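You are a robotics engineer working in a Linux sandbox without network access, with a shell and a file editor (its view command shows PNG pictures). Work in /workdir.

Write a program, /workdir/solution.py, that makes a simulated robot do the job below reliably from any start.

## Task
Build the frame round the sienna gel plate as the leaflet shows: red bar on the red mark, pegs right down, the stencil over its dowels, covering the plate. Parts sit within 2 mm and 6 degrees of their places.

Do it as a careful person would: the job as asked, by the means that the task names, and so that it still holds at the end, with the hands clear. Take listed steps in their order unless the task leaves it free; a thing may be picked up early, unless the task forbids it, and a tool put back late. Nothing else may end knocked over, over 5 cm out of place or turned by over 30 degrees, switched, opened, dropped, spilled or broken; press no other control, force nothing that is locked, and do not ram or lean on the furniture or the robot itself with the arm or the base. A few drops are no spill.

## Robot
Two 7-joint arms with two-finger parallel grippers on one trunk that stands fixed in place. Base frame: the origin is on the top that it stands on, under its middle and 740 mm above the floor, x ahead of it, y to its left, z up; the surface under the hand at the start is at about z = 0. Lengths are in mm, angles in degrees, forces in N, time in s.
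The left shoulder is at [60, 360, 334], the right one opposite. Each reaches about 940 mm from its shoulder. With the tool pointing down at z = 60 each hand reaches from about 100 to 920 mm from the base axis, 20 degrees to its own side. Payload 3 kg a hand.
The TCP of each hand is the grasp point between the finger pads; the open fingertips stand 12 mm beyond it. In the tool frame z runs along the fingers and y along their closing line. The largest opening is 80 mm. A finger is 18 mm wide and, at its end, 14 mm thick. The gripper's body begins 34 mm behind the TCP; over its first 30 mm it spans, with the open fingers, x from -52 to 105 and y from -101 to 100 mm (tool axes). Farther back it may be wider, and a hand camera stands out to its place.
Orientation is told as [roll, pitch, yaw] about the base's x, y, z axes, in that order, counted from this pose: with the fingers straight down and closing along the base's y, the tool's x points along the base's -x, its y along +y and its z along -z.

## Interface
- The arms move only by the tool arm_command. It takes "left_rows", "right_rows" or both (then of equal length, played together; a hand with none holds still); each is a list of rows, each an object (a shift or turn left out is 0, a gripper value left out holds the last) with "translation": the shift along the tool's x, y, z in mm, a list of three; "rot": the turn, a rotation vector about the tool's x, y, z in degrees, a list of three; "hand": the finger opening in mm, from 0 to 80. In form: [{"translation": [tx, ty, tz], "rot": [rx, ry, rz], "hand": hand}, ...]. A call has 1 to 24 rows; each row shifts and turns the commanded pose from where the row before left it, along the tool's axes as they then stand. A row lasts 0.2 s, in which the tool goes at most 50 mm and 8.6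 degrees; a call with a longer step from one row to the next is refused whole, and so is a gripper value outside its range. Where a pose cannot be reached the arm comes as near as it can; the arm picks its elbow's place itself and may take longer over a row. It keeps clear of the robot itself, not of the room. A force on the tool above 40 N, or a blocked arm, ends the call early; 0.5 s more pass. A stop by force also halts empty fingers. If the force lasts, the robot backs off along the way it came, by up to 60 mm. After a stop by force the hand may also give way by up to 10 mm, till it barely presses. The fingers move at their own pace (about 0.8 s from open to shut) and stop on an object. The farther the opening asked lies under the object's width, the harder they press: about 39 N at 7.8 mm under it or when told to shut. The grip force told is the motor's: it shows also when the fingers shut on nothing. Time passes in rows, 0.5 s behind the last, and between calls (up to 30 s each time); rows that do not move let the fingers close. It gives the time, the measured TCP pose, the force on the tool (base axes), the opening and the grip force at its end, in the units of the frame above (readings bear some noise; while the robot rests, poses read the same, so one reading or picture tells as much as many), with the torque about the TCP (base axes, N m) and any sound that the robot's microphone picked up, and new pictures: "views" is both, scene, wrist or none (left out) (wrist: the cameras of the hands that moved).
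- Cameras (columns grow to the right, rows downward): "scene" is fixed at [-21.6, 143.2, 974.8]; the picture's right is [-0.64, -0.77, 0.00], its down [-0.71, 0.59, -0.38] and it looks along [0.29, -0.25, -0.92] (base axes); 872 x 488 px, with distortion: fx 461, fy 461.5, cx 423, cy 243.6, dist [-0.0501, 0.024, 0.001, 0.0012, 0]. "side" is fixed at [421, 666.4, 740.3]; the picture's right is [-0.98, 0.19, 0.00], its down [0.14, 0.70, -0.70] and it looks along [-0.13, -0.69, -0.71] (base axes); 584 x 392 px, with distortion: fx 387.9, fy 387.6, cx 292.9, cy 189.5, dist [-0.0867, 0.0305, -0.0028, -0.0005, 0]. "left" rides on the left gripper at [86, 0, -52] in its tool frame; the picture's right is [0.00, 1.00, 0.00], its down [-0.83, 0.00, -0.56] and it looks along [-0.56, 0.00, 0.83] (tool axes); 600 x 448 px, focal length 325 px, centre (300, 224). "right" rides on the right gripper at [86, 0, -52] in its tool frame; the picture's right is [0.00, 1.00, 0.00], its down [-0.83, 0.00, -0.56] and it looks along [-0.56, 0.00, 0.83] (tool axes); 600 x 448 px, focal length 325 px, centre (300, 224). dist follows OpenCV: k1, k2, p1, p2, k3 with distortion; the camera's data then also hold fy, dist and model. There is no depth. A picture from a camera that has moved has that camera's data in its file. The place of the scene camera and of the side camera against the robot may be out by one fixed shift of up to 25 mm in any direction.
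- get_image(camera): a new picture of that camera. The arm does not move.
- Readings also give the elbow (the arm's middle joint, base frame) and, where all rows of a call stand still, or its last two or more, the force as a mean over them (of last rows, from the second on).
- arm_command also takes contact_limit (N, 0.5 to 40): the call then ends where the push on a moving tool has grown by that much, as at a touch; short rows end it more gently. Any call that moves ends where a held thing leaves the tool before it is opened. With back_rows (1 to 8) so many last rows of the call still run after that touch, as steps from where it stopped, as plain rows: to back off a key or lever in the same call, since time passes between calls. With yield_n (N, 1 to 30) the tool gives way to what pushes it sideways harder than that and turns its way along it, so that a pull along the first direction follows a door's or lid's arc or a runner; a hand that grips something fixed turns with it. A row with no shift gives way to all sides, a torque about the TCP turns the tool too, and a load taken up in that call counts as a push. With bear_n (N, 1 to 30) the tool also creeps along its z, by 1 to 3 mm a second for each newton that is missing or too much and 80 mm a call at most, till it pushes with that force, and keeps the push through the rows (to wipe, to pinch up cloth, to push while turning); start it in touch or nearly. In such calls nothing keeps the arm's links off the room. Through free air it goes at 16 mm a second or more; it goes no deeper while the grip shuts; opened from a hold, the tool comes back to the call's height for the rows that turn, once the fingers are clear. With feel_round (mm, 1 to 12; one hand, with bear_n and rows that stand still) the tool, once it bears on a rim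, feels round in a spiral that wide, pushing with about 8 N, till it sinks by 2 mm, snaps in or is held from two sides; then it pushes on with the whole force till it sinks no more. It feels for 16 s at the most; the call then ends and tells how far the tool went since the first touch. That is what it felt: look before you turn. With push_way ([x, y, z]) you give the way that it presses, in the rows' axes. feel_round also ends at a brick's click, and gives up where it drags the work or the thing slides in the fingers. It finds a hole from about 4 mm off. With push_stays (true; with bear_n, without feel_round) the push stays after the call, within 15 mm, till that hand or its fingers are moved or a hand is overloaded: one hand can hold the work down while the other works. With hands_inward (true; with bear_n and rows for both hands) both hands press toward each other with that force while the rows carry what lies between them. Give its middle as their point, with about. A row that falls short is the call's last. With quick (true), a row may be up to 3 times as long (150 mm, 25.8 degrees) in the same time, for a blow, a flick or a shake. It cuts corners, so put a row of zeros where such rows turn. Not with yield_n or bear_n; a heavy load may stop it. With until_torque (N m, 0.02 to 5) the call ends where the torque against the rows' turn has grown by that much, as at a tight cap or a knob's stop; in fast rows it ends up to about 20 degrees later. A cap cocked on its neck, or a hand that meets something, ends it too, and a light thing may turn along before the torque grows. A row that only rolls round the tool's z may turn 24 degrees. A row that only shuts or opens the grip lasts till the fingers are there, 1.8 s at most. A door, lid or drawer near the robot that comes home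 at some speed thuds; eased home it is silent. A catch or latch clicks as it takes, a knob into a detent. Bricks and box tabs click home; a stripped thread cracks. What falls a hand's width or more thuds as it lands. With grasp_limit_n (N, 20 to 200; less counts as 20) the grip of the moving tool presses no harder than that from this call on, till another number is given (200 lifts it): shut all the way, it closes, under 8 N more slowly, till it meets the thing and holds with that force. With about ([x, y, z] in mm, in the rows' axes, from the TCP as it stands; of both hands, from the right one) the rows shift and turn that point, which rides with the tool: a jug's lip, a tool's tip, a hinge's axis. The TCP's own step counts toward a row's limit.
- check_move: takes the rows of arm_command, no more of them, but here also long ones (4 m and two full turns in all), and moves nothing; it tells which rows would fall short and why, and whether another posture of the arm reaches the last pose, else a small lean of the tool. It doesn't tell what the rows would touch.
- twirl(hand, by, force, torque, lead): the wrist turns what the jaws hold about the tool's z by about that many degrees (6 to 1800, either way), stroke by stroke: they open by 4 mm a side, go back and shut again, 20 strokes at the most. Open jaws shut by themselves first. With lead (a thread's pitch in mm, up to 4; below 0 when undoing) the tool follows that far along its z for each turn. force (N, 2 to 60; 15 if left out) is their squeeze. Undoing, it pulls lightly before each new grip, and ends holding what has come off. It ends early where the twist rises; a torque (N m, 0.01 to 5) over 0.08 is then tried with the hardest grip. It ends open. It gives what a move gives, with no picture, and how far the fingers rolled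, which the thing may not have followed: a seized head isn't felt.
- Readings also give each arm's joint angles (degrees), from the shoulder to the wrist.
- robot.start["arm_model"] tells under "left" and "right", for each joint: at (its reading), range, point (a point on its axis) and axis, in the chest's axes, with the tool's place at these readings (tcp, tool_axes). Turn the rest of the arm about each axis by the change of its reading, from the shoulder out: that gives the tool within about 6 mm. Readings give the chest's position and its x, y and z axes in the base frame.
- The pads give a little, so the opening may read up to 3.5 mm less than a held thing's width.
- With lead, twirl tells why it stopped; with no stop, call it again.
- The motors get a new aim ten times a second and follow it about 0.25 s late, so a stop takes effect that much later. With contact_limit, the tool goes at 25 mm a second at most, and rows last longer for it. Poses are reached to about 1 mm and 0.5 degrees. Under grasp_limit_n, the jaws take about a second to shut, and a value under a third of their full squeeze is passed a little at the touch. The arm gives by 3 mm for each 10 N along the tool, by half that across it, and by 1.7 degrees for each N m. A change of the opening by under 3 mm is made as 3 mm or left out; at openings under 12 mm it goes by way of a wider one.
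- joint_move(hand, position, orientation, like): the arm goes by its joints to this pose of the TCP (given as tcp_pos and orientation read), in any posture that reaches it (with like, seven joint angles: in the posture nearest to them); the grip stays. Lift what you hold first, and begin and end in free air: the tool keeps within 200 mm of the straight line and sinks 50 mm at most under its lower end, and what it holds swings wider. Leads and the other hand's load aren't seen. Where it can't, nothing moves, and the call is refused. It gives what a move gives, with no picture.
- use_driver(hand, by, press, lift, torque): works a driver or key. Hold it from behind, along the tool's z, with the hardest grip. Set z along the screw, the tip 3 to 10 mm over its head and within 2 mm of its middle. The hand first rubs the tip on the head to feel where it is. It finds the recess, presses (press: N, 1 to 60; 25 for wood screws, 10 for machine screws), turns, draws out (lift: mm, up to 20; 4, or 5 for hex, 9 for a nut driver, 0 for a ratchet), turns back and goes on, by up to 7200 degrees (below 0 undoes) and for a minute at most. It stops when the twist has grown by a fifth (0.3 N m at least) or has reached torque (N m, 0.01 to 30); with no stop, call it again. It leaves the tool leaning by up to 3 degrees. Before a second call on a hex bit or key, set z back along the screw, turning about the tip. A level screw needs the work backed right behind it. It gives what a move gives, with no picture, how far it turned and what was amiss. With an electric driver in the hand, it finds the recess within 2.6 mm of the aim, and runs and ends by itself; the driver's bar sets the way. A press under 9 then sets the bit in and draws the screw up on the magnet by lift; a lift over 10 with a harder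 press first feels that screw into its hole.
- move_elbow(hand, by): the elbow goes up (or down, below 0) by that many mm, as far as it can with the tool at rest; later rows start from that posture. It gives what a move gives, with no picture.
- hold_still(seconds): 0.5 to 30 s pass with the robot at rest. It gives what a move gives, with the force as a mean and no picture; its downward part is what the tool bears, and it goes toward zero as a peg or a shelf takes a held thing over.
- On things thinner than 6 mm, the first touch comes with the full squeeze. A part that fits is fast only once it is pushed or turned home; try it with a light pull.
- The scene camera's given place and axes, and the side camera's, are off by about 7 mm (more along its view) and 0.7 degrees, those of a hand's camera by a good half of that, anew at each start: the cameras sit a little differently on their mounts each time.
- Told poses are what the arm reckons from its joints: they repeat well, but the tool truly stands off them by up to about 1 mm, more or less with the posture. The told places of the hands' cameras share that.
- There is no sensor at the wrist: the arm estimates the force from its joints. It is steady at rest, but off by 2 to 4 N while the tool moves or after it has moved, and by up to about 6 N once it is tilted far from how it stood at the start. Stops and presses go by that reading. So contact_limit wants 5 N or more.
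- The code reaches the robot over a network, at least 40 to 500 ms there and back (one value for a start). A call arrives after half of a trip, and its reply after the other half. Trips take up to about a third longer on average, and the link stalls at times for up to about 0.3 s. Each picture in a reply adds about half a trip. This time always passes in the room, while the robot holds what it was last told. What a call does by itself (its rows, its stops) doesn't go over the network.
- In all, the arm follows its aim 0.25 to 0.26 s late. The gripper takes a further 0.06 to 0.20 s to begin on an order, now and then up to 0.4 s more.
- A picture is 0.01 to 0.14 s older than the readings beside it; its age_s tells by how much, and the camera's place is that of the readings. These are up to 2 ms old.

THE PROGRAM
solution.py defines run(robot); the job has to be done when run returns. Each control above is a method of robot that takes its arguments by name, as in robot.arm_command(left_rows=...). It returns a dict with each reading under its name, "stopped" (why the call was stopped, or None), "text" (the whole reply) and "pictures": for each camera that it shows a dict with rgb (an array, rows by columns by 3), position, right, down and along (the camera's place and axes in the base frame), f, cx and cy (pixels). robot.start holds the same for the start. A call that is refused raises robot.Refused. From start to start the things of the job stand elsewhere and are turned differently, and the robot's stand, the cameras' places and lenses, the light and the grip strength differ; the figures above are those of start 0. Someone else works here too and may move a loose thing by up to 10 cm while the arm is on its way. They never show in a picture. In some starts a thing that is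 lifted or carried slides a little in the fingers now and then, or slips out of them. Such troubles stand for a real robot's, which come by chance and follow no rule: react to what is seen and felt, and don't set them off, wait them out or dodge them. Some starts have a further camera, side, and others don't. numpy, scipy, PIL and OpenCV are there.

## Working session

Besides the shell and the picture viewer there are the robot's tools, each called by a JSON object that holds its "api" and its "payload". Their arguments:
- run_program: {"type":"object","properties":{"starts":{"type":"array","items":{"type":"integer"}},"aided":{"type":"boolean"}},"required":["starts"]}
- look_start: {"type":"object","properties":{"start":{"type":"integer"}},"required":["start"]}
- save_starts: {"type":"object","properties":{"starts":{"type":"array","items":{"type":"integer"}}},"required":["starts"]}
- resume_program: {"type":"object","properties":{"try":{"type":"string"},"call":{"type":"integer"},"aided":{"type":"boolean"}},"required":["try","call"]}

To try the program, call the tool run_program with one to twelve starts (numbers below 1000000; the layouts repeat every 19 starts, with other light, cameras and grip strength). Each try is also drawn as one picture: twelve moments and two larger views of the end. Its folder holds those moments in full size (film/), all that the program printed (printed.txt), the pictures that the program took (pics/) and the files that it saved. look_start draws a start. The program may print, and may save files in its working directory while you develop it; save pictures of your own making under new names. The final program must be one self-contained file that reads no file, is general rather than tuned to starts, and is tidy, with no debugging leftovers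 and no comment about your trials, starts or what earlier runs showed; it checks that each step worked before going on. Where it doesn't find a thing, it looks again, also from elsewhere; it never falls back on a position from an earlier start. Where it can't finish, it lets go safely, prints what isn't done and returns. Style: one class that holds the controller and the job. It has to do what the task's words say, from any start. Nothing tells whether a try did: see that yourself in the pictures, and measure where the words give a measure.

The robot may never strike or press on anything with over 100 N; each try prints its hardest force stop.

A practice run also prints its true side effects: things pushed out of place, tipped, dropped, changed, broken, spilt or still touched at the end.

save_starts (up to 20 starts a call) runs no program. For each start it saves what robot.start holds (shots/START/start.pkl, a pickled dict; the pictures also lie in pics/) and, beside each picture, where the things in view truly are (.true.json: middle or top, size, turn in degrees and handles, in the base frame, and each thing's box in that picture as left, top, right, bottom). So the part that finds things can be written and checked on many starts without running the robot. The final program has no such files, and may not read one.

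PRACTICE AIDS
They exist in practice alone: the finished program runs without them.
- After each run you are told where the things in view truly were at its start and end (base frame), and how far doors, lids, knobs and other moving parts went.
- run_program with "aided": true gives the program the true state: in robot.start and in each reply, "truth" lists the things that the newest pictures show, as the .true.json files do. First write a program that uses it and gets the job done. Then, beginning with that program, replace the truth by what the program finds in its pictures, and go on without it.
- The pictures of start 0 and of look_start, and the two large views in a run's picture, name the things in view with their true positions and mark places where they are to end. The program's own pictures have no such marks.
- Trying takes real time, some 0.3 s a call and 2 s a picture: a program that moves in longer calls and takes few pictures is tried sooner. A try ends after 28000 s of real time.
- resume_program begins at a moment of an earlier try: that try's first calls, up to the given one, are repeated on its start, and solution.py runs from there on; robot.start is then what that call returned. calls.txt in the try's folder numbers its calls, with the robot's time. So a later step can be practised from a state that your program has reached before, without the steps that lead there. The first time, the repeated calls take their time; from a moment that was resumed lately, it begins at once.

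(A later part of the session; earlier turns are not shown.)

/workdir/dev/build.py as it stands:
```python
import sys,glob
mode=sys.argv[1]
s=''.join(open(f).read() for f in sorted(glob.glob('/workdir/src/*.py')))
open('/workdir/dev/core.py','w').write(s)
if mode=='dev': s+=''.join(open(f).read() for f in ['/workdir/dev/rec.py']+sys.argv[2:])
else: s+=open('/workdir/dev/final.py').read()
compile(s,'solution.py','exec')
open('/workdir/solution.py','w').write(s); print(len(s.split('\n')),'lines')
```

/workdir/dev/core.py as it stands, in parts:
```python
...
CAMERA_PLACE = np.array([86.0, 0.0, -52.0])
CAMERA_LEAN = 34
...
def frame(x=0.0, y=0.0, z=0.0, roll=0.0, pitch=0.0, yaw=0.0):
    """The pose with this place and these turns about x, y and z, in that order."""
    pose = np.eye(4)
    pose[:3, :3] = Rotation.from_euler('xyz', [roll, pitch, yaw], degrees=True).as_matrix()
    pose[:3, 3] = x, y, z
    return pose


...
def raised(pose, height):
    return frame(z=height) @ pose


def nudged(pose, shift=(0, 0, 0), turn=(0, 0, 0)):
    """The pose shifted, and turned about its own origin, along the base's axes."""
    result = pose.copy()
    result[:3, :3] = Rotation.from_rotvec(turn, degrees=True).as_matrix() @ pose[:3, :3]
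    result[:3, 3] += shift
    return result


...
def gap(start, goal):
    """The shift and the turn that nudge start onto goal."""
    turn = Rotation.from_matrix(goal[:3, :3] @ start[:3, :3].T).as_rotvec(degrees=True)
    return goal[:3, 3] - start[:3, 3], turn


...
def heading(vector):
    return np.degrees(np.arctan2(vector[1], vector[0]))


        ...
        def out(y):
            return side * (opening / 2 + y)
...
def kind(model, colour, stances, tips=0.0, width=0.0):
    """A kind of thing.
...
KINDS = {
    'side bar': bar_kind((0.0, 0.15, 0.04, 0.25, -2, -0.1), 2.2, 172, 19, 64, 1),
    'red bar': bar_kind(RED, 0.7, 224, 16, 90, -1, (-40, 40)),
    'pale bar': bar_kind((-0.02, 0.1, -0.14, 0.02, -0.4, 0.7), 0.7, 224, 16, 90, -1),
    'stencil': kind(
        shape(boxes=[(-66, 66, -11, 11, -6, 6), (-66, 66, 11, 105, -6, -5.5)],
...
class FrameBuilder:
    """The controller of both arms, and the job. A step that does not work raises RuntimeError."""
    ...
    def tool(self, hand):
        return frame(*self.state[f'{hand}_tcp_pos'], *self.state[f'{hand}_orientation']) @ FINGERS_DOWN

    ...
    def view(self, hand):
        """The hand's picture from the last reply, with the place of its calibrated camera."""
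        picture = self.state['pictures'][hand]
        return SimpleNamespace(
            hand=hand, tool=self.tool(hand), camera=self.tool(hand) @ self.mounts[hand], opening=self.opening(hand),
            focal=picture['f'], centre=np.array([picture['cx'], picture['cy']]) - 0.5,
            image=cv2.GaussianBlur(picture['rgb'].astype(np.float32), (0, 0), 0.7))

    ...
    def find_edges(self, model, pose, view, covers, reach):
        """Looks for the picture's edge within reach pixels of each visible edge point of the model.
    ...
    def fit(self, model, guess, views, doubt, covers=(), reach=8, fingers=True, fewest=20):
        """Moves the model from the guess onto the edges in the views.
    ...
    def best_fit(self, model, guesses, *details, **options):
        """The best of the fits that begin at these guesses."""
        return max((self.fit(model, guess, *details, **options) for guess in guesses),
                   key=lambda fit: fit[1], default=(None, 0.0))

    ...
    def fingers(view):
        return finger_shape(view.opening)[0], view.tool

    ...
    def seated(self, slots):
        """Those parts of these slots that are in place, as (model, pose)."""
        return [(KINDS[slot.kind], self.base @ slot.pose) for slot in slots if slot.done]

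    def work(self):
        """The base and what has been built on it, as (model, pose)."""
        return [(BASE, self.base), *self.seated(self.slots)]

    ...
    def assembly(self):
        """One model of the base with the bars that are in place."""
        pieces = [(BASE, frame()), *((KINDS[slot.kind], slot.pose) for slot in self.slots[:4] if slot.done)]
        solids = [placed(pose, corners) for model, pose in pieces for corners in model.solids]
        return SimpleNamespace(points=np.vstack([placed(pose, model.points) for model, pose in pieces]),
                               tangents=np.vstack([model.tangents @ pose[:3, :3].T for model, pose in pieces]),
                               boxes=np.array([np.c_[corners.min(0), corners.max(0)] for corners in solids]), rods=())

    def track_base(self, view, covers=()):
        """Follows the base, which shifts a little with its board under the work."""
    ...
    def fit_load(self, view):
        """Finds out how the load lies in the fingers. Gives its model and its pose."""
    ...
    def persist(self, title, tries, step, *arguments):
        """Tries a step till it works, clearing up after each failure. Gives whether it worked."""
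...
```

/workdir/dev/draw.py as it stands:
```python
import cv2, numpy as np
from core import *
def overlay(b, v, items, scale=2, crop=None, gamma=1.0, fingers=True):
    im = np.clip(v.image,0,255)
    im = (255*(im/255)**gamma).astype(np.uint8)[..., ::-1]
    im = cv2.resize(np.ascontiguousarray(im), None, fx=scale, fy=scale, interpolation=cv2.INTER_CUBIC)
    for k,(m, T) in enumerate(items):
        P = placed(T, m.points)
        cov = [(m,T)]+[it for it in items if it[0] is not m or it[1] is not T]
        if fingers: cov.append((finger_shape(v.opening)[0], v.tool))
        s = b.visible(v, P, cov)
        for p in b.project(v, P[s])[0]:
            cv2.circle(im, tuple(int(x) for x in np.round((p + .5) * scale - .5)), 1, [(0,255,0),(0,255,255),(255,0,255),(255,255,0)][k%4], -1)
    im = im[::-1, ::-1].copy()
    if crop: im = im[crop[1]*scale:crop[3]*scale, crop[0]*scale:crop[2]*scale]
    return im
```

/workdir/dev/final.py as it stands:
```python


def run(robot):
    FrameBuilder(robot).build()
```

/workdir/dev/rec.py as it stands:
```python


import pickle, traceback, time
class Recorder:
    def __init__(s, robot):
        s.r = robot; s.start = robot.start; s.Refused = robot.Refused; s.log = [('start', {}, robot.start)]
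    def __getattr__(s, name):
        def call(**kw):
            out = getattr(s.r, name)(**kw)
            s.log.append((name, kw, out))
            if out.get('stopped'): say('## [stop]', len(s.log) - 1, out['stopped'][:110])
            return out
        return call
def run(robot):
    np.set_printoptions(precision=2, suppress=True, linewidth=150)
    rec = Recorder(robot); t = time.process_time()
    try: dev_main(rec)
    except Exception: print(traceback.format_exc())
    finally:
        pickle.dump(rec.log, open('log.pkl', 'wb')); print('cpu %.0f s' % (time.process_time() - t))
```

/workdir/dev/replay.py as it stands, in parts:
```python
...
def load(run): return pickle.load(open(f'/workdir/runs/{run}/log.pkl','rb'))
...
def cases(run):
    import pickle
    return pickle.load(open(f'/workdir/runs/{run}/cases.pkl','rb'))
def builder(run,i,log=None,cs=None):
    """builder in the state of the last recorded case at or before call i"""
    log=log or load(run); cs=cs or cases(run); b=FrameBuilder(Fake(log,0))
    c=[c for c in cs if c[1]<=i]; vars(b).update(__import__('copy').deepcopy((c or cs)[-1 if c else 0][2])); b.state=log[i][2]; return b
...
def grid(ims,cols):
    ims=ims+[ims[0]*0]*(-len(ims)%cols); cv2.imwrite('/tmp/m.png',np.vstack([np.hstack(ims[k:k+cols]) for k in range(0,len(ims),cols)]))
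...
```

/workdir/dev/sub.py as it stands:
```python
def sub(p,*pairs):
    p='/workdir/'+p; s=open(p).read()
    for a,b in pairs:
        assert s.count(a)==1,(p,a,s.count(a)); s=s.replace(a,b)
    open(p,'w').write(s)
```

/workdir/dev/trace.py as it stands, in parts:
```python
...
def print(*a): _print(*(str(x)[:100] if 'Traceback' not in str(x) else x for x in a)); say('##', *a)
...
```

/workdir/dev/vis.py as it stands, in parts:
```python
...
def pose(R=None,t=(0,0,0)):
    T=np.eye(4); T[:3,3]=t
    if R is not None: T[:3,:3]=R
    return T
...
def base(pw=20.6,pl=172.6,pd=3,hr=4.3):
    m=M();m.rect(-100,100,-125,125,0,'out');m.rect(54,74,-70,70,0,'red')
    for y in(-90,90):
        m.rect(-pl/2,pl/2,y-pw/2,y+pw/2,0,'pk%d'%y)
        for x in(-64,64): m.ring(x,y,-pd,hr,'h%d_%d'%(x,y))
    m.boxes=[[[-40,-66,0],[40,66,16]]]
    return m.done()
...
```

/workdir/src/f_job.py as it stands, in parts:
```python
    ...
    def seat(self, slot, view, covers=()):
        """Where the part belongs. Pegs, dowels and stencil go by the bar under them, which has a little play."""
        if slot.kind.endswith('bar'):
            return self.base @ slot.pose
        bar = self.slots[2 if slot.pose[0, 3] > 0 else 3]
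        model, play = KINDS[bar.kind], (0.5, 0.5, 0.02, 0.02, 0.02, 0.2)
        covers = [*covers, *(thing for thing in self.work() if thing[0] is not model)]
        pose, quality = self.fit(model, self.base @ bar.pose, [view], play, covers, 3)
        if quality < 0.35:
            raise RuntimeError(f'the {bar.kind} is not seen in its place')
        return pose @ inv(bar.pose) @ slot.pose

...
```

```bash
cd /workdir; cat > dev/seatq.py <<'EOF'
"""quality of the seat fits in dev runs"""
import sys,glob; sys.path.insert(0,'/workdir/dev')
from replay import *
for d in sorted(glob.glob(f'/workdir/runs/{sys.argv[1]}*')):
    run=d.split('/')[-1]; log=load(run); cs=cases(run); out=[]
    for name,i,st,a in cs:
        if name!='fit_load' or st['load'].kind not in ('peg','dowel','stencil') : continue
        b=builder(run,i,log,cs); slot=next(s for s in b.slots if not s.done)
        v=b.view(b.load.hand)
        if v.tool[2,3]>110: continue
        try:
            ld=b.fit_load(v); b.track_base(v,[ld])
        except RuntimeError as e: out.append(str(e)); continue
        bar=b.slots[2 if slot.pose[0,3]>0 else 3]; m=KINDS[bar.kind]
        cov=[ld,*(t for t in b.work() if t[0] is not m)]
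        p,q=b.fit(m,b.base@bar.pose,[v],(.5,.5,.02,.02,.02,.2),cov,3)
        e=b.find_edges(m,p,v,[*cov,b.fingers(v)],1.5)
        out.append('%d %s q%.2f n%d/%d %s'%(i,slot.kind[:3],q,(e[:,8]==0).sum(),(e[:,8]==1).sum(),gap(b.base@bar.pose,p)[0][:2].round(1)))
    print(run,' | '.join(out))
EOF
python dev/seatq.py 046
```

```text
046_start100 151 peg q0.84 n66/95 [-0.   0.7] | 188 peg q0.84 n31/111 [-0.1 -0.1] | 224 peg q0.79 n45/66 [-0.2  0. ] | 260 peg q0.86 n54/111 [-0.1 -0.3] | 299 dow q0.72 n42/96 [ 0.  -0.3] | 333 dow q0.68 n26/104 [-0.1 -0. ] | 368 ste q0.79 n13/53 [-0.   0.1]
046_start104 145 peg q0.80 n43/60 [-0.5 -0.2] | 182 peg q0.85 n30/102 [-0.  -0.3] | 219 peg q0.82 n43/63 [ 0.  -0.4] | 255 peg q0.78 n51/106 [-0.2 -0.1] | 294 dow q0.80 n39/93 [-0.1  0.1] | 328 dow q0.81 n23/110 [-0.  -0.3] | 365 ste q0.75 n12/64 [-0.2  0.1]
046_start111 131 peg q0.88 n88/162 [-0.2 -0.4] | 175 peg q0.87 n32/109 [-0.1 -0.5] | 214 peg q0.78 n47/191 [-0.2 -0.6] | 274 peg q0.88 n45/128 [-0.1 -0.1] | 313 dow q0.89 n58/182 [ 0.  -0.3] | 371 dow q0.72 n15/104 [-0.3 -0.3] | 406 ste q0.76 n12/54 [-0.1 -0. ]
```

```bash
cd /workdir; cat > dev/told.py <<'EOF'
"""views of a final-build run, rebuilt from its pics with the help of a dev run on the same start"""
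import sys,json; sys.path.insert(0,'/workdir/dev')
from replay import *
from scipy.optimize import least_squares
def cam(p):
    T=np.eye(4); T[:3,:3]=Rotation.from_matrix(np.c_[p['right'],p['down'],p['along']]).as_matrix(); T[:3,3]=p['position']; return T
def mapping(b,log,hand):
    pairs=[]
    for n,k,r in log:
        if hand in r.get('pictures',{}): b.state=r; pairs.append((b.tool(hand),cam(r['pictures'][hand])))
    M=frame(*CAMERA_PLACE,-CAMERA_LEAN,0,90)
    f=lambda x:np.hstack([np.hstack(gap(frame(*x[:6])@t@M@frame(*x[6:]),c))*[1,1,1,3,3,3] for t,c in pairs])
    s=least_squares(f,np.zeros(12)); print(hand,s.x,np.abs(s.fun).max())
    return frame(*s.x[:6]),M@frame(*s.x[6:])
def view_of(b,run,i,hand,A,B,opening):
    p=json.load(open(f'/workdir/runs/{run}/pics/{i:03d}_{hand}.json')); tool=inv(A)@cam(p)@inv(B)
    img=cv2.imread(f'/workdir/runs/{run}/pics/{i:03d}_{hand}.png')[...,::-1]
    return SimpleNamespace(hand=hand,tool=tool,camera=tool@b.mounts[hand],opening=opening,focal=p['f'],centre=np.array([p['cx'],p['cy']])-.5,image=cv2.GaussianBlur(img.astype(np.float32),(0,0),.7))
EOF
cat > /tmp/t.py <<'EOF'
import sys; sys.path.insert(0,'/workdir/dev')
from told import *
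ims=[]
for dev,call,run,pics in (('046_start100',333,'045_start100',(357,379)),('046_start111',371,'045_start111',(393,))):
    log=load(dev); cs=cases(dev); b=builder(dev,call,log,cs); A,B=mapping(b,log,'right')
    for i in pics:
        b=builder(dev,call,log,cs); v=view_of(b,run,i,'right',A,B,11)
        print(i,'tool',v.tool[:3,3],heading(v.tool[:3,1])-90,'base',b.base[:3,3])
        seat=b.base@b.slots[9].pose; ld=(KINDS['dowel'],raised(seat,23))
        for dy in (0,-2,2):
            c=builder(dev,call,log,cs); c.base=nudged(c.base,(0,dy,0))
            p,q=c.fit(c.assembly(),c.base,[v],(3,3,1.5,.2,.2,.6),[*c.seated(c.slots[4:]),ld]); c.base=frame(*p[:3,3],yaw=heading(p[:3,0]))
            m=KINDS['red bar']; cov=[ld,*(t for t in c.work() if t[0] is not m)]
            p2,q2=c.fit(m,c.base@c.slots[2].pose,[v],(.5,.5,.02,.02,.02,.2),cov,3)
            e=c.find_edges(m,p2,v,[*cov,c.fingers(v)],1.5)
            print('  dy',dy,'base q%.2f'%q,c.base[:3,3],'bar q%.2f'%q2,p2[:3,3],(e[:,8]==0).sum(),(e[:,8]==1).sum())
            if dy==0: ims.append(overlay(c,v,[(m,p2)],1,None,.7))
grid(ims,2)
EOF
sed -n 1,40p dev/draw.py; python /tmp/t.py
```

```text
import cv2, numpy as np
from core import *
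def overlay(b, v, items, scale=2, crop=None, gamma=1.0, fingers=True):
    im = np.clip(v.image,0,255)
    im = (255*(im/255)**gamma).astype(np.uint8)[..., ::-1]
    im = cv2.resize(np.ascontiguousarray(im), None, fx=scale, fy=scale, interpolation=cv2.INTER_CUBIC)
    for k,(m, T) in enumerate(items):
        P = placed(T, m.points)
        cov = [(m,T)]+[it for it in items if it[0] is not m or it[1] is not T]
        if fingers: cov.append((finger_shape(v.opening)[0], v.tool))
        s = b.visible(v, P, cov)
        for p in b.project(v, P[s])[0]:
            cv2.circle(im, tuple(int(x) for x in np.round((p + .5) * scale - .5)), 1, [(0,255,0),(0,255,255),(255,0,255),(255,255,0)][k%4], -1)
    im = im[::-1, ::-1].copy()
    if crop: im = im[crop[1]*scale:crop[3]*scale, crop[0]*scale:crop[2]*scale]
    return im
right [ 1.45  0.59  0.68 -0.01  0.05  0.01 -0.02 -0.5  -0.14 -0.22  0.04 -0.06] 0.383023720439013
357 tool [382.79  48.35  78.22] -254.79885160020356 base [320.22   8.47  23.81]
  dy 0 base q0.76 [320.     7.72  23.76] bar q0.31 [383.95   8.05  31.76] 20 106
  dy -2 base q0.75 [320.     7.7   23.77] bar q0.32 [383.95   8.02  31.77] 19 106
  dy 2 base q0.77 [320.     7.72  23.76] bar q0.32 [383.95   8.05  31.76] 19 106
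379 tool [384.99  48.31  79.55] -254.94812640258965 base [320.22   8.47  23.81]
  dy 0 base q0.72 [320.16   7.6   23.99] bar q0.29 [384.14   7.87  31.99] 21 108
  dy -2 base q0.71 [320.16   7.57  24.02] bar q0.29 [384.15   7.83  32.02] 21 108
  dy 2 base q0.73 [320.16   7.61  23.97] bar q0.29 [384.14   7.89  31.97] 21 108
right [ 1.57  1.3   0.49  0.01  0.03  0.   -0.05 -0.39 -0.18 -0.21 -0.05  0.11] 0.3896397555515705
393 tool [ 383.55 -101.42   78.91] -254.13385942751336 base [ 319.25 -143.07   23.94]
  dy 0 base q0.70 [ 319.7  -141.98   24.35] bar q0.33 [ 383.72 -141.81   32.35] 20 104
  dy -2 base q0.69 [ 319.7  -141.99   24.35] bar q0.33 [ 383.72 -141.82   32.35] 20 104
  dy 2 base q0.70 [ 319.7  -141.97   24.35] bar q0.33 [ 383.72 -141.81   32.35] 20 104
```

View /tmp/m.png

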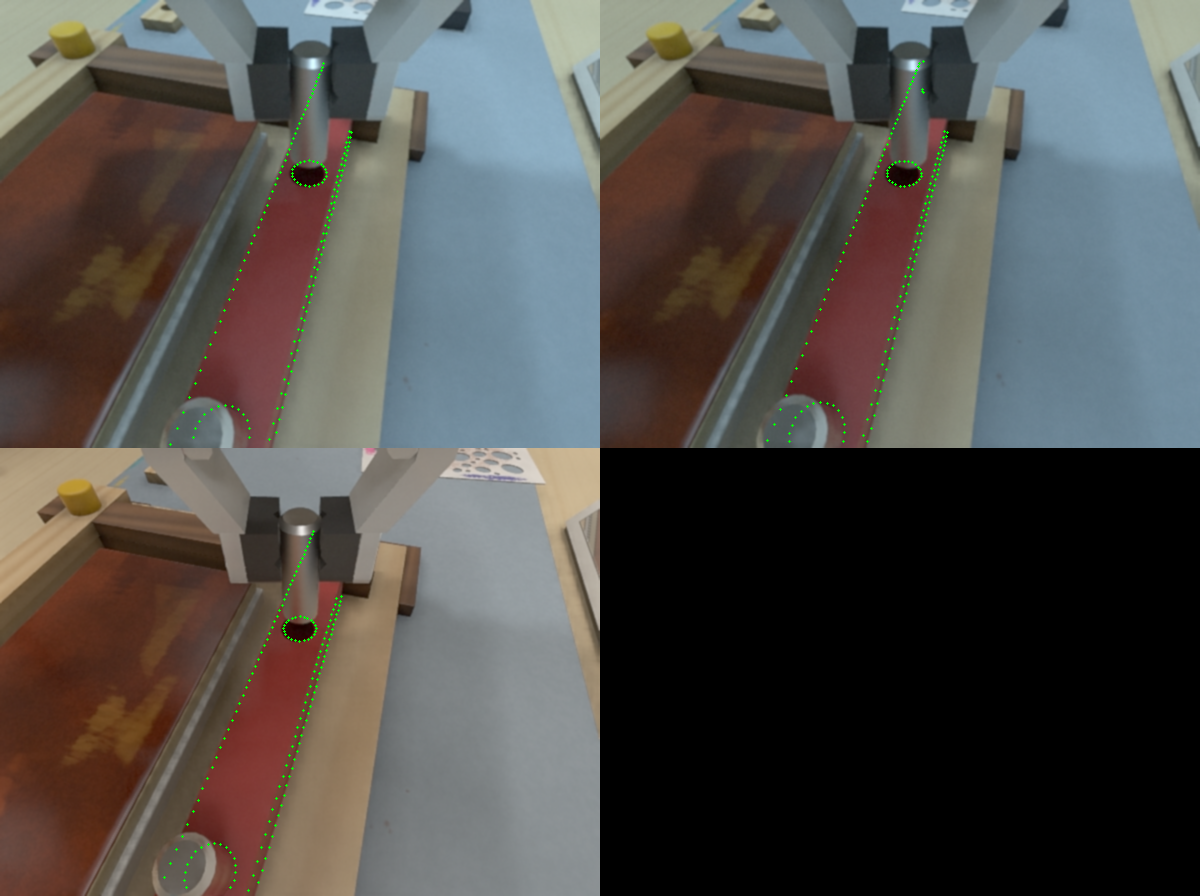

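```bash
cd /workdir; cat >> /tmp/t.py <<'EOF'
np.set_printoptions(precision=1,linewidth=200)
for reach in (1.5,4):
    e=c.find_edges(m,p2,v,[*cov,c.fingers(v)],reach)
    for g in (0,1): print(reach,g,'off',e[e[:,8]==g,0],'\ncon',e[e[:,8]==g,1].round())
cv2.imwrite('/tmp/m.png',overlay(c,v,[(m,p2),ld],4,(220,100,380,260),.7))
EOF
python /tmp/t.py | tail -n +15
```

```text
1.5 0 off [ 0.8  0.6  1.1  0.7  0.1 -0.9 -2.  -2.  -2.  -1.6 -1.1 -0.7 -0.3  0.1  0.5  1.   1.4  1.6  1.6  1.4] 
con [ 6.  5.  5. 10. 13. 16.  0.  0.  0. 48. 47. 46. 48. 47. 51. 51. 52. 53. 54. 52.]
1.5 1 off [-0.   0.1 -0.1 -0.   0.   0.   0.  -0.1 -0.   0.1 -0.   0.   0.  -0.1  0.  -0.  -0.  -0.   0.   0.   0.   0.   0.1 -0.1  0.  -0.   0.1  0.   0.  -0.1 -0.1  0.   0.  -0.1  0.  -0.2 -0.2  1.6 -2.
  1.6 -1.6 -1.4 -1.4 -1.8 -2.  -1.8 -1.9 -2.  -2.  -2.  -2.  -2.  -2.  -2.  -2.  -2.  -2.  -2.  -2.  -2.  -2.  -1.8 -2.  -2.  -2.  -2.  -1.9 -2.  -2.  -2.  -2.  -2.  -2.  -2.  -1.5 -1.6 -1.7 -1.4
 -1.4 -1.7 -1.5 -1.5 -1.6 -1.6 -1.9 -2.  -1.9 -2.  -2.  -2.  -1.9 -2.  -2.  -2.  -2.  -2.  -2.  -2.  -2.  -2.  -2.   0.1 -1.9  1.6] 
con [36. 34. 34. 32. 33. 34. 34. 31. 33. 33. 33. 32. 34. 31. 35. 34. 33. 33. 31. 34. 30. 32. 32. 33. 28. 29. 30. 28. 32. 26. 27. 27. 26. 30. 28. 24. 22. 15.  0. 13. 22. 19. 10.  0.  0.  0.  0.  0.  0.
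  0.  0.  0.  0.  0.  0.  0.  0.  0.  0.  0.  0.  0.  0.  0.  0.  0.  0.  0.  0.  0.  0.  0.  0.  0. 22. 17. 17. 21. 21. 20. 23. 22. 21. 22.  0.  0.  0.  0.  0.  0.  0.  0.  0.  0.  0.  0.  0.  0.
  0.  0.  0.  4.  0. 51.]
4 0 off [ 0.8  0.6  1.1  0.7  0.1 -0.9 -2.2 -2.2 -2.  -1.6 -1.1 -0.7 -0.3  0.1  0.5  1.   1.4  1.6  1.6  1.4] 
con [ 6.  5.  5. 10. 13. 16. 45. 47. 51. 48. 47. 46. 48. 47. 51. 51. 52. 53. 54. 52.]
4 1 off [-0.   0.1 -0.1 -0.   0.   0.   0.  -0.1 -0.   0.1 -0.   0.   0.  -0.1  0.  -0.  -0.  -0.   0.   0.   0.   0.   0.1 -0.1  0.  -0.   0.1  0.   0.  -0.1 -0.1  0.   0.  -0.1  0.  -0.2 -0.2  1.6  2.
  1.6 -1.6 -1.4 -1.4  2.2  2.1  2.2 -1.9 -2.1 -2.1 -2.1 -2.1 -2.2 -2.2 -2.1 -2.3 -2.2 -2.2 -2.2 -2.2 -2.2 -2.3 -1.9 -2.3 -2.2 -1.9 -2.3 -1.9 -2.6 -2.7 -2.6 -2.6 -2.9 -2.8 -2.1 -1.5 -1.6 -1.7 -1.4
 -1.4 -1.7 -1.5 -1.5 -1.6 -1.6 -1.9 -2.  -1.9 -2.2 -2.  -2.  -2.  -2.1 -2.2 -2.1 -2.  -2.3 -2.4 -2.3 -2.1 -2.3 -2.2  1.9 -2.   1.6] 
con [36. 34. 34. 32. 33. 34. 34. 31. 33. 33. 33. 32. 34. 31. 35. 34. 33. 33. 31. 34. 30. 32. 32. 33. 28. 29. 30. 28. 32. 26. 27. 27. 26. 30. 28. 24. 22. 15.  8. 13. 22. 19. 10. 10.  8.  8. 10. 13. 14.
 15. 13. 12. 11. 10. 10. 10.  9.  9.  9. 10.  9. 10. 11.  9. 10. 10.  8. 12.  8. 10.  9.  7.  6.  8. 22. 17. 17. 21. 21. 20. 23. 22. 21. 22. 18. 18. 18. 18. 18. 18. 19. 20. 21. 21. 20. 20. 19. 18.
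 19. 23. 23.  6. 45. 51.]
```

View /tmp/m.png

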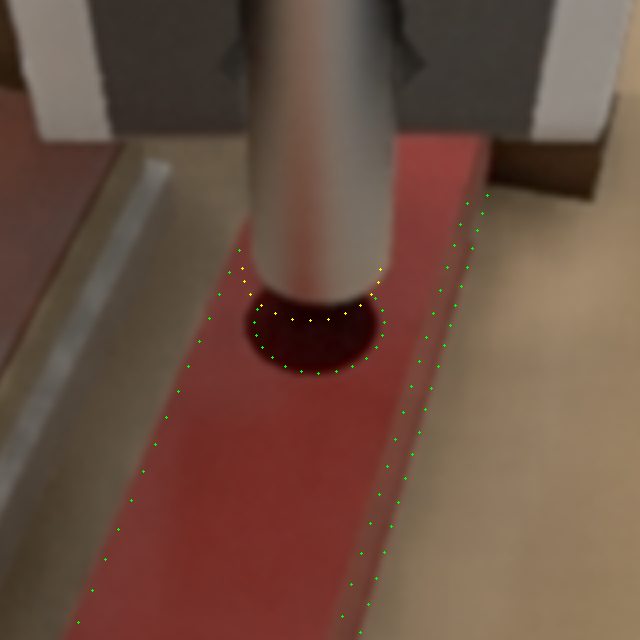

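```bash
cd /workdir; python - <<'EOF'
import sys; sys.path.insert(0,'dev')
from sub import sub
sub('src/f_job.py',('''        pose, quality = self.fit(model, self.base @ bar.pose, [view], play, covers, 3)
''','''        guesses = [self.base @ bar.pose @ frame(x, y) for x, y in product((0, -0.7, 0.7), repeat=2)]
        pose, quality = self.best_fit(model, guesses, [view], play, covers, 3)
'''))
EOF
python dev/build.py dev dev/trace.py
sed -i 's/p2,q2=c.fit(m,c.base@c.slots\[2\].pose,/p2,q2=c.best_fit(m,[c.base@c.slots[2].pose@frame(x,y) for x,y in product((0,-.7,.7),repeat=2)],/' /tmp/t.py; python /tmp/t.py | head -14
python - <<'EOF'
s=open('/workdir/dev/seatq.py').read()
s=s.replace("e=b.find_edges(m,p,v,[*cov,b.fingers(v)],1.5)\n","p2,q2=b.best_fit(m,[b.base@bar.pose@frame(x,y) for x,y in product((0,-.7,.7),repeat=2)],[v],(.5,.5,.02,.02,.02,.2),cov,3)\n")
s=s.replace("out.append('%d %s q%.2f n%d/%d %s'%(i,slot.kind[:3],q,(e[:,8]==0).sum(),(e[:,8]==1).sum(),gap(b.base@bar.pose,p)[0][:2].round(1)))","d=gap(p@inv(bar.pose)@slot.pose,p2@inv(bar.pose)@slot.pose)[0][:2]; out.append('%s %.2f'%(slot.kind[:1],q2)+(' <%.2f %s'%(q,d.round(1)) if norm(d)>.2 else ''))")
open('/workdir/dev/seatq.py','w').write(s)
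EOF
python dev/seatq.py 046; python dev/seatq.py 044
```

```text
1558 lines
right [ 1.45  0.59  0.68 -0.01  0.05  0.01 -0.02 -0.5  -0.14 -0.22  0.04 -0.06] 0.383023720439013
357 tool [382.79  48.35  78.22] -254.79885160020356 base [320.22   8.47  23.81]
  dy 0 base q0.76 [320.     7.72  23.76] bar q0.75 [383.23   7.54  31.76] 19 107
  dy -2 base q0.75 [320.     7.7   23.77] bar q0.74 [383.23   7.53  31.77] 19 107
  dy 2 base q0.77 [320.     7.72  23.76] bar q0.74 [383.23   7.54  31.76] 19 107
379 tool [384.99  48.31  79.55] -254.94812640258965 base [320.22   8.47  23.81]
  dy 0 base q0.72 [320.16   7.6   23.99] bar q0.71 [383.49   7.38  31.99] 18 107
  dy -2 base q0.71 [320.16   7.57  24.02] bar q0.71 [383.5    7.36  32.02] 18 107
  dy 2 base q0.73 [320.16   7.61  23.97] bar q0.72 [383.49   7.4   31.97] 18 107
right [ 1.57  1.3   0.49  0.01  0.03  0.   -0.05 -0.39 -0.18 -0.21 -0.05  0.11] 0.3896397555515705
393 tool [ 383.55 -101.42   78.91] -254.13385942751336 base [ 319.25 -143.07   23.94]
  dy 0 base q0.70 [ 319.7  -141.98   24.35] bar q0.70 [ 383.07 -142.13   32.35] 14 104
  dy -2 base q0.69 [ 319.7  -141.99   24.35] bar q0.70 [ 383.07 -142.13   32.35] 14 104
  dy 2 base q0.70 [ 319.7  -141.97   24.35] bar q0.70 [ 383.07 -142.12   32.35] 14 104
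046_start100 p 0.85 | p 0.85 | p 0.79 | p 0.86 | d 0.72 | d 0.74 | s 0.79
046_start104 p 0.81 | p 0.86 | p 0.82 | p 0.78 | d 0.80 | d 0.83 | s 0.76
046_start111 p 0.89 | p 0.87 | p 0.79 | p 0.88 | d 0.89 | d 0.72 | s 0.80 <0.76 [ 0.  -0.6]
044_start65 p 0.88 | p 0.83 | p 0.84 | p 0.80 <0.80 [-0.  -0.2] | d 0.73 | d 0.78 | s 0.73 <0.53 [ 0.1 -0.9]
044_start67 p 0.87 | p 0.85 | p 0.84 | p 0.87 | d 0.77 | d 0.74 | s 0.78
044_start68 p 0.82 | p 0.85 | p 0.85 | p 0.84 | d 0.76 | d 0.81 | s 0.86
044_start69 p 0.84 | p 0.84 | p 0.81 | p 0.84 | d 0.77 | d 0.75 | s 0.83 <0.81 [-0.  -0.6]
044_start71 p 0.84 | p 0.85 | p 0.77 | p 0.76 | p 0.80 | d 0.88 | d 0.88 | s 0.78 <0.61 [ 0.  -0.8]
044_start72 p 0.86 | p 0.81 | p 0.79 | p 0.82 | d 0.88 | d 0.89 | s 0.61 <0.48 [ 0.1 -0.9]
044_start73 p 0.89 | p 0.85 | p 0.76 | p 0.86 | d 0.86 | d 0.88 | s 0.70 | s 0.66
044_start75 p 0.85 | p 0.87 | p 0.89 | p 0.79 | d 0.77 | d 0.88 | s 0.81
044_start76 p 0.88 | p 0.86 | p 0.83 | p 0.86 | p 0.89 | d 0.81 | d 0.77 | s 0.75
044_start77 p 0.90 | p 0.87 | p 0.83 | p 0.85 <0.84 [-0.  -0.2] | d 0.88 | d 0.74 | s 0.75 <0.63 [-0.  -0.4]
044_start78 p 0.88 | p 0.82 | p 0.89 | p 0.82 | d 0.79 | d 0.82 | s 0.87
044_start83 p 0.88 | p 0.83 | p 0.88 | p 0.79 | d 0.91 | d 0.86 | s 0.79
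```

```bash
cd /workdir; cat > dev/afresh.py <<'EOF'

def dev_main(robot):
    b = FrameBuilder(robot)
    for s in b.slots[:DONE]: s.done = s.filled = True
    try:
        b.persist('look', 2, b.prepare)
        for slot in b.slots[DONE:DONE + COUNT]:
            b.tried = []
            if not b.persist(slot.kind, 4, b.install, slot): break
    finally: pickle.dump(CASES, open('cases.pkl', 'wb'))
DONE, COUNT = 1, 1
EOF
python dev/build.py dev dev/trace.py dev/afresh.py
```

```text
1569 lines
```

{"api": "resume_program", "payload": {"try": "runs/045_start104", "call": 61, "aided": true}}

```text
start 104: the program ran to its end; ended at 269 s after 53 calls; force stops 0; side effects: none; picture: runs/047_start104/film.png
truly, at the start (base frame, mm): dark side bar middle [385.0, 183.0, 22.0], turned -88.0 degrees; dark side bar middle [385.0, -167.0, 22.0], turned -92.0 degrees; pale front bar middle [385.0, -227.0, 20.0], turned 1.0 degrees; red back bar middle [385.0, -287.0, 20.0], turned -1.0 degrees; yellow peg middle [245.0, -167.0, 30.0], turned -90.0 degrees; yellow peg middle [245.0, -217.0, 30.0], turned -90.0 degrees; yellow peg middle [245.0, -267.0, 30.0], turned -90.0 degrees; yellow peg middle [245.0, -317.0, 30.0], turned -90.0 degrees; register dowel middle [195.0, 173.0, 18.0], turned -33.0 degrees; register dowel middle [289.0, 298.0, 30.0], turned 103.0 degrees; framed pebble stencil middle [413.0, 316.0, 19.0], turned -159.0 degrees; frame leaflet middle [620.0, 8.0, 133.0], turned -90.0 degrees; frame project board middle [355.0, 8.0, 16.0], turned -90.0 degrees; gel plate base middle [320.0, 8.0, 26.0], turned -90.0 degrees; teal t-shirt middle [329.0, -496.0, 32.0], its own corners (two of the hem, then the upper outer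 ends) [[242.0, -503.0, 2.0], [314.0, -491.0, 1.0], [374.0, -594.0, 1.0], [270.0, -420.0, 1.0]], the middle of its top edge [416.0, -519.0, 2.0], 21% lying open
truly, at the end (base frame, mm): dark side bar middle [321.0, -82.0, 31.0], turned -90.0 degrees; dark side bar middle [320.0, 98.0, 31.0], turned -90.0 degrees; pale front bar middle [385.0, -227.0, 20.0], turned 1.0 degrees; red back bar middle [385.0, -287.0, 20.0], turned -1.0 degrees; yellow peg middle [245.0, -167.0, 30.0], turned -90.0 degrees; yellow peg middle [245.0, -217.0, 30.0], turned -90.0 degrees; yellow peg middle [245.0, -267.0, 30.0], turned -90.0 degrees; yellow peg middle [245.0, -317.0, 30.0], turned -90.0 degrees; register dowel middle [195.0, 173.0, 18.0], turned -33.0 degrees; register dowel middle [289.0, 298.0, 30.0], turned 103.0 degrees; framed pebble stencil middle [413.0, 316.0, 19.0], turned -159.0 degrees; gel plate base middle [320.0, 8.0, 26.0], turned -90.0 degrees; frame project board middle [355.0, 8.0, 16.0], turned -90.0 degrees; frame leaflet middle [620.0, 8.0, 133.0], turned -90.0 degrees; spotted cloth middle [332.0, 521.0, 15.0], its own corners [[468.0, 591.0, 1.0], [253.0, 601.0, 1.0], [205.0, 443.0, 1.0], [448.0, 453.0, 2.0]], 38% lying open
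cpu 27 s
```

```bash
cd /workdir; grep -v note_parts runs/047_start104/trace.txt | cut -c1-260; python - <<'EOF'
import sys; sys.path.insert(0,'dev')
from replay import *
log=load('047_start104')
for i,(n,k,r) in enumerate(log):
    if 'bear_n' in k:
        for j in (i-1,i,i+1):
            r=log[j][2]; h='left' if 'left_rows' in log[j][1] else 'right'; print(j,r[h+'_tcp_pos'],r[h+'_force'],r['text'][:0],r['stopped'])
EOF
```

```text
  18  179s plan: side bar (401.8 -193.7 21.4|z 0.00 0.00 1.00|x178) -> none !!
  18  179s plan: side bar (401.8 -193.7 21.4|z 0.00 0.00 1.00|x178) -> none !!
  22  191s look_again: side bar (401.5 -193.1 21.5|z 0.00 0.00 1.00|x178) q0.84 ERR[-0.5 -0.1 -0.5] t0/0
  27  202s drag: side bar (401.5 -193.1 21.5|z 0.00 0.00 1.00|x178) -> True tool [402.6 -163.1 21.5] [([321.0, -82.0, 31.0], 0, -90.0), ([403.0, -167.0, 22.0], 0, -93.0)] !!
  33  213s plan: side bar (402.7 -167.1 21.3|z -0.00 0.00 1.00|x177) -> right cost 0.9 open 38 grip (402.7 -167.1 35.8|z 0.00 -0.00 -1.00|x-3) put (320.3 97.6 45.3|z -0.00 0.00 -1.00|x0)
  36  231s look_again: side bar (401.8 -167.0 21.4|z 0.00 0.00 1.00|x177) q0.86 ERR[-1.2 0.0 -0.6] t0/0
  40  239s grasp: right w19.1 f33 held (0.2 0.0 15.0|z -0.00 0.00 -1.00|x-180)
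  44  246s fit_load: side bar held (0.3 -0.0 14.0|z -0.00 0.00 -1.00|x0) w19.1 ERR[-0.8 0.5 0.3] t0/0
  53  268s measure: side bar err mean [-0.2 -0.2 0.3] max 0.5 base [319.9 7.7 23.8] ERR[-0.5 -0.5 -0.4] t1/0
## cpu 27 s
25 [401.2, -193.2, 46.4] [-0.3, 0.8, 1.9]  None
26 [402.7, -167.1, 43.6] [-1.5, -5.7, 10.1]  None
27 [402.2, -163.6, 77.3] [-1.8, -0.6, -1.1]  None
```

```bash
cd /workdir; python dev/build.py dev dev/trace.py
```

```text
1558 lines
```

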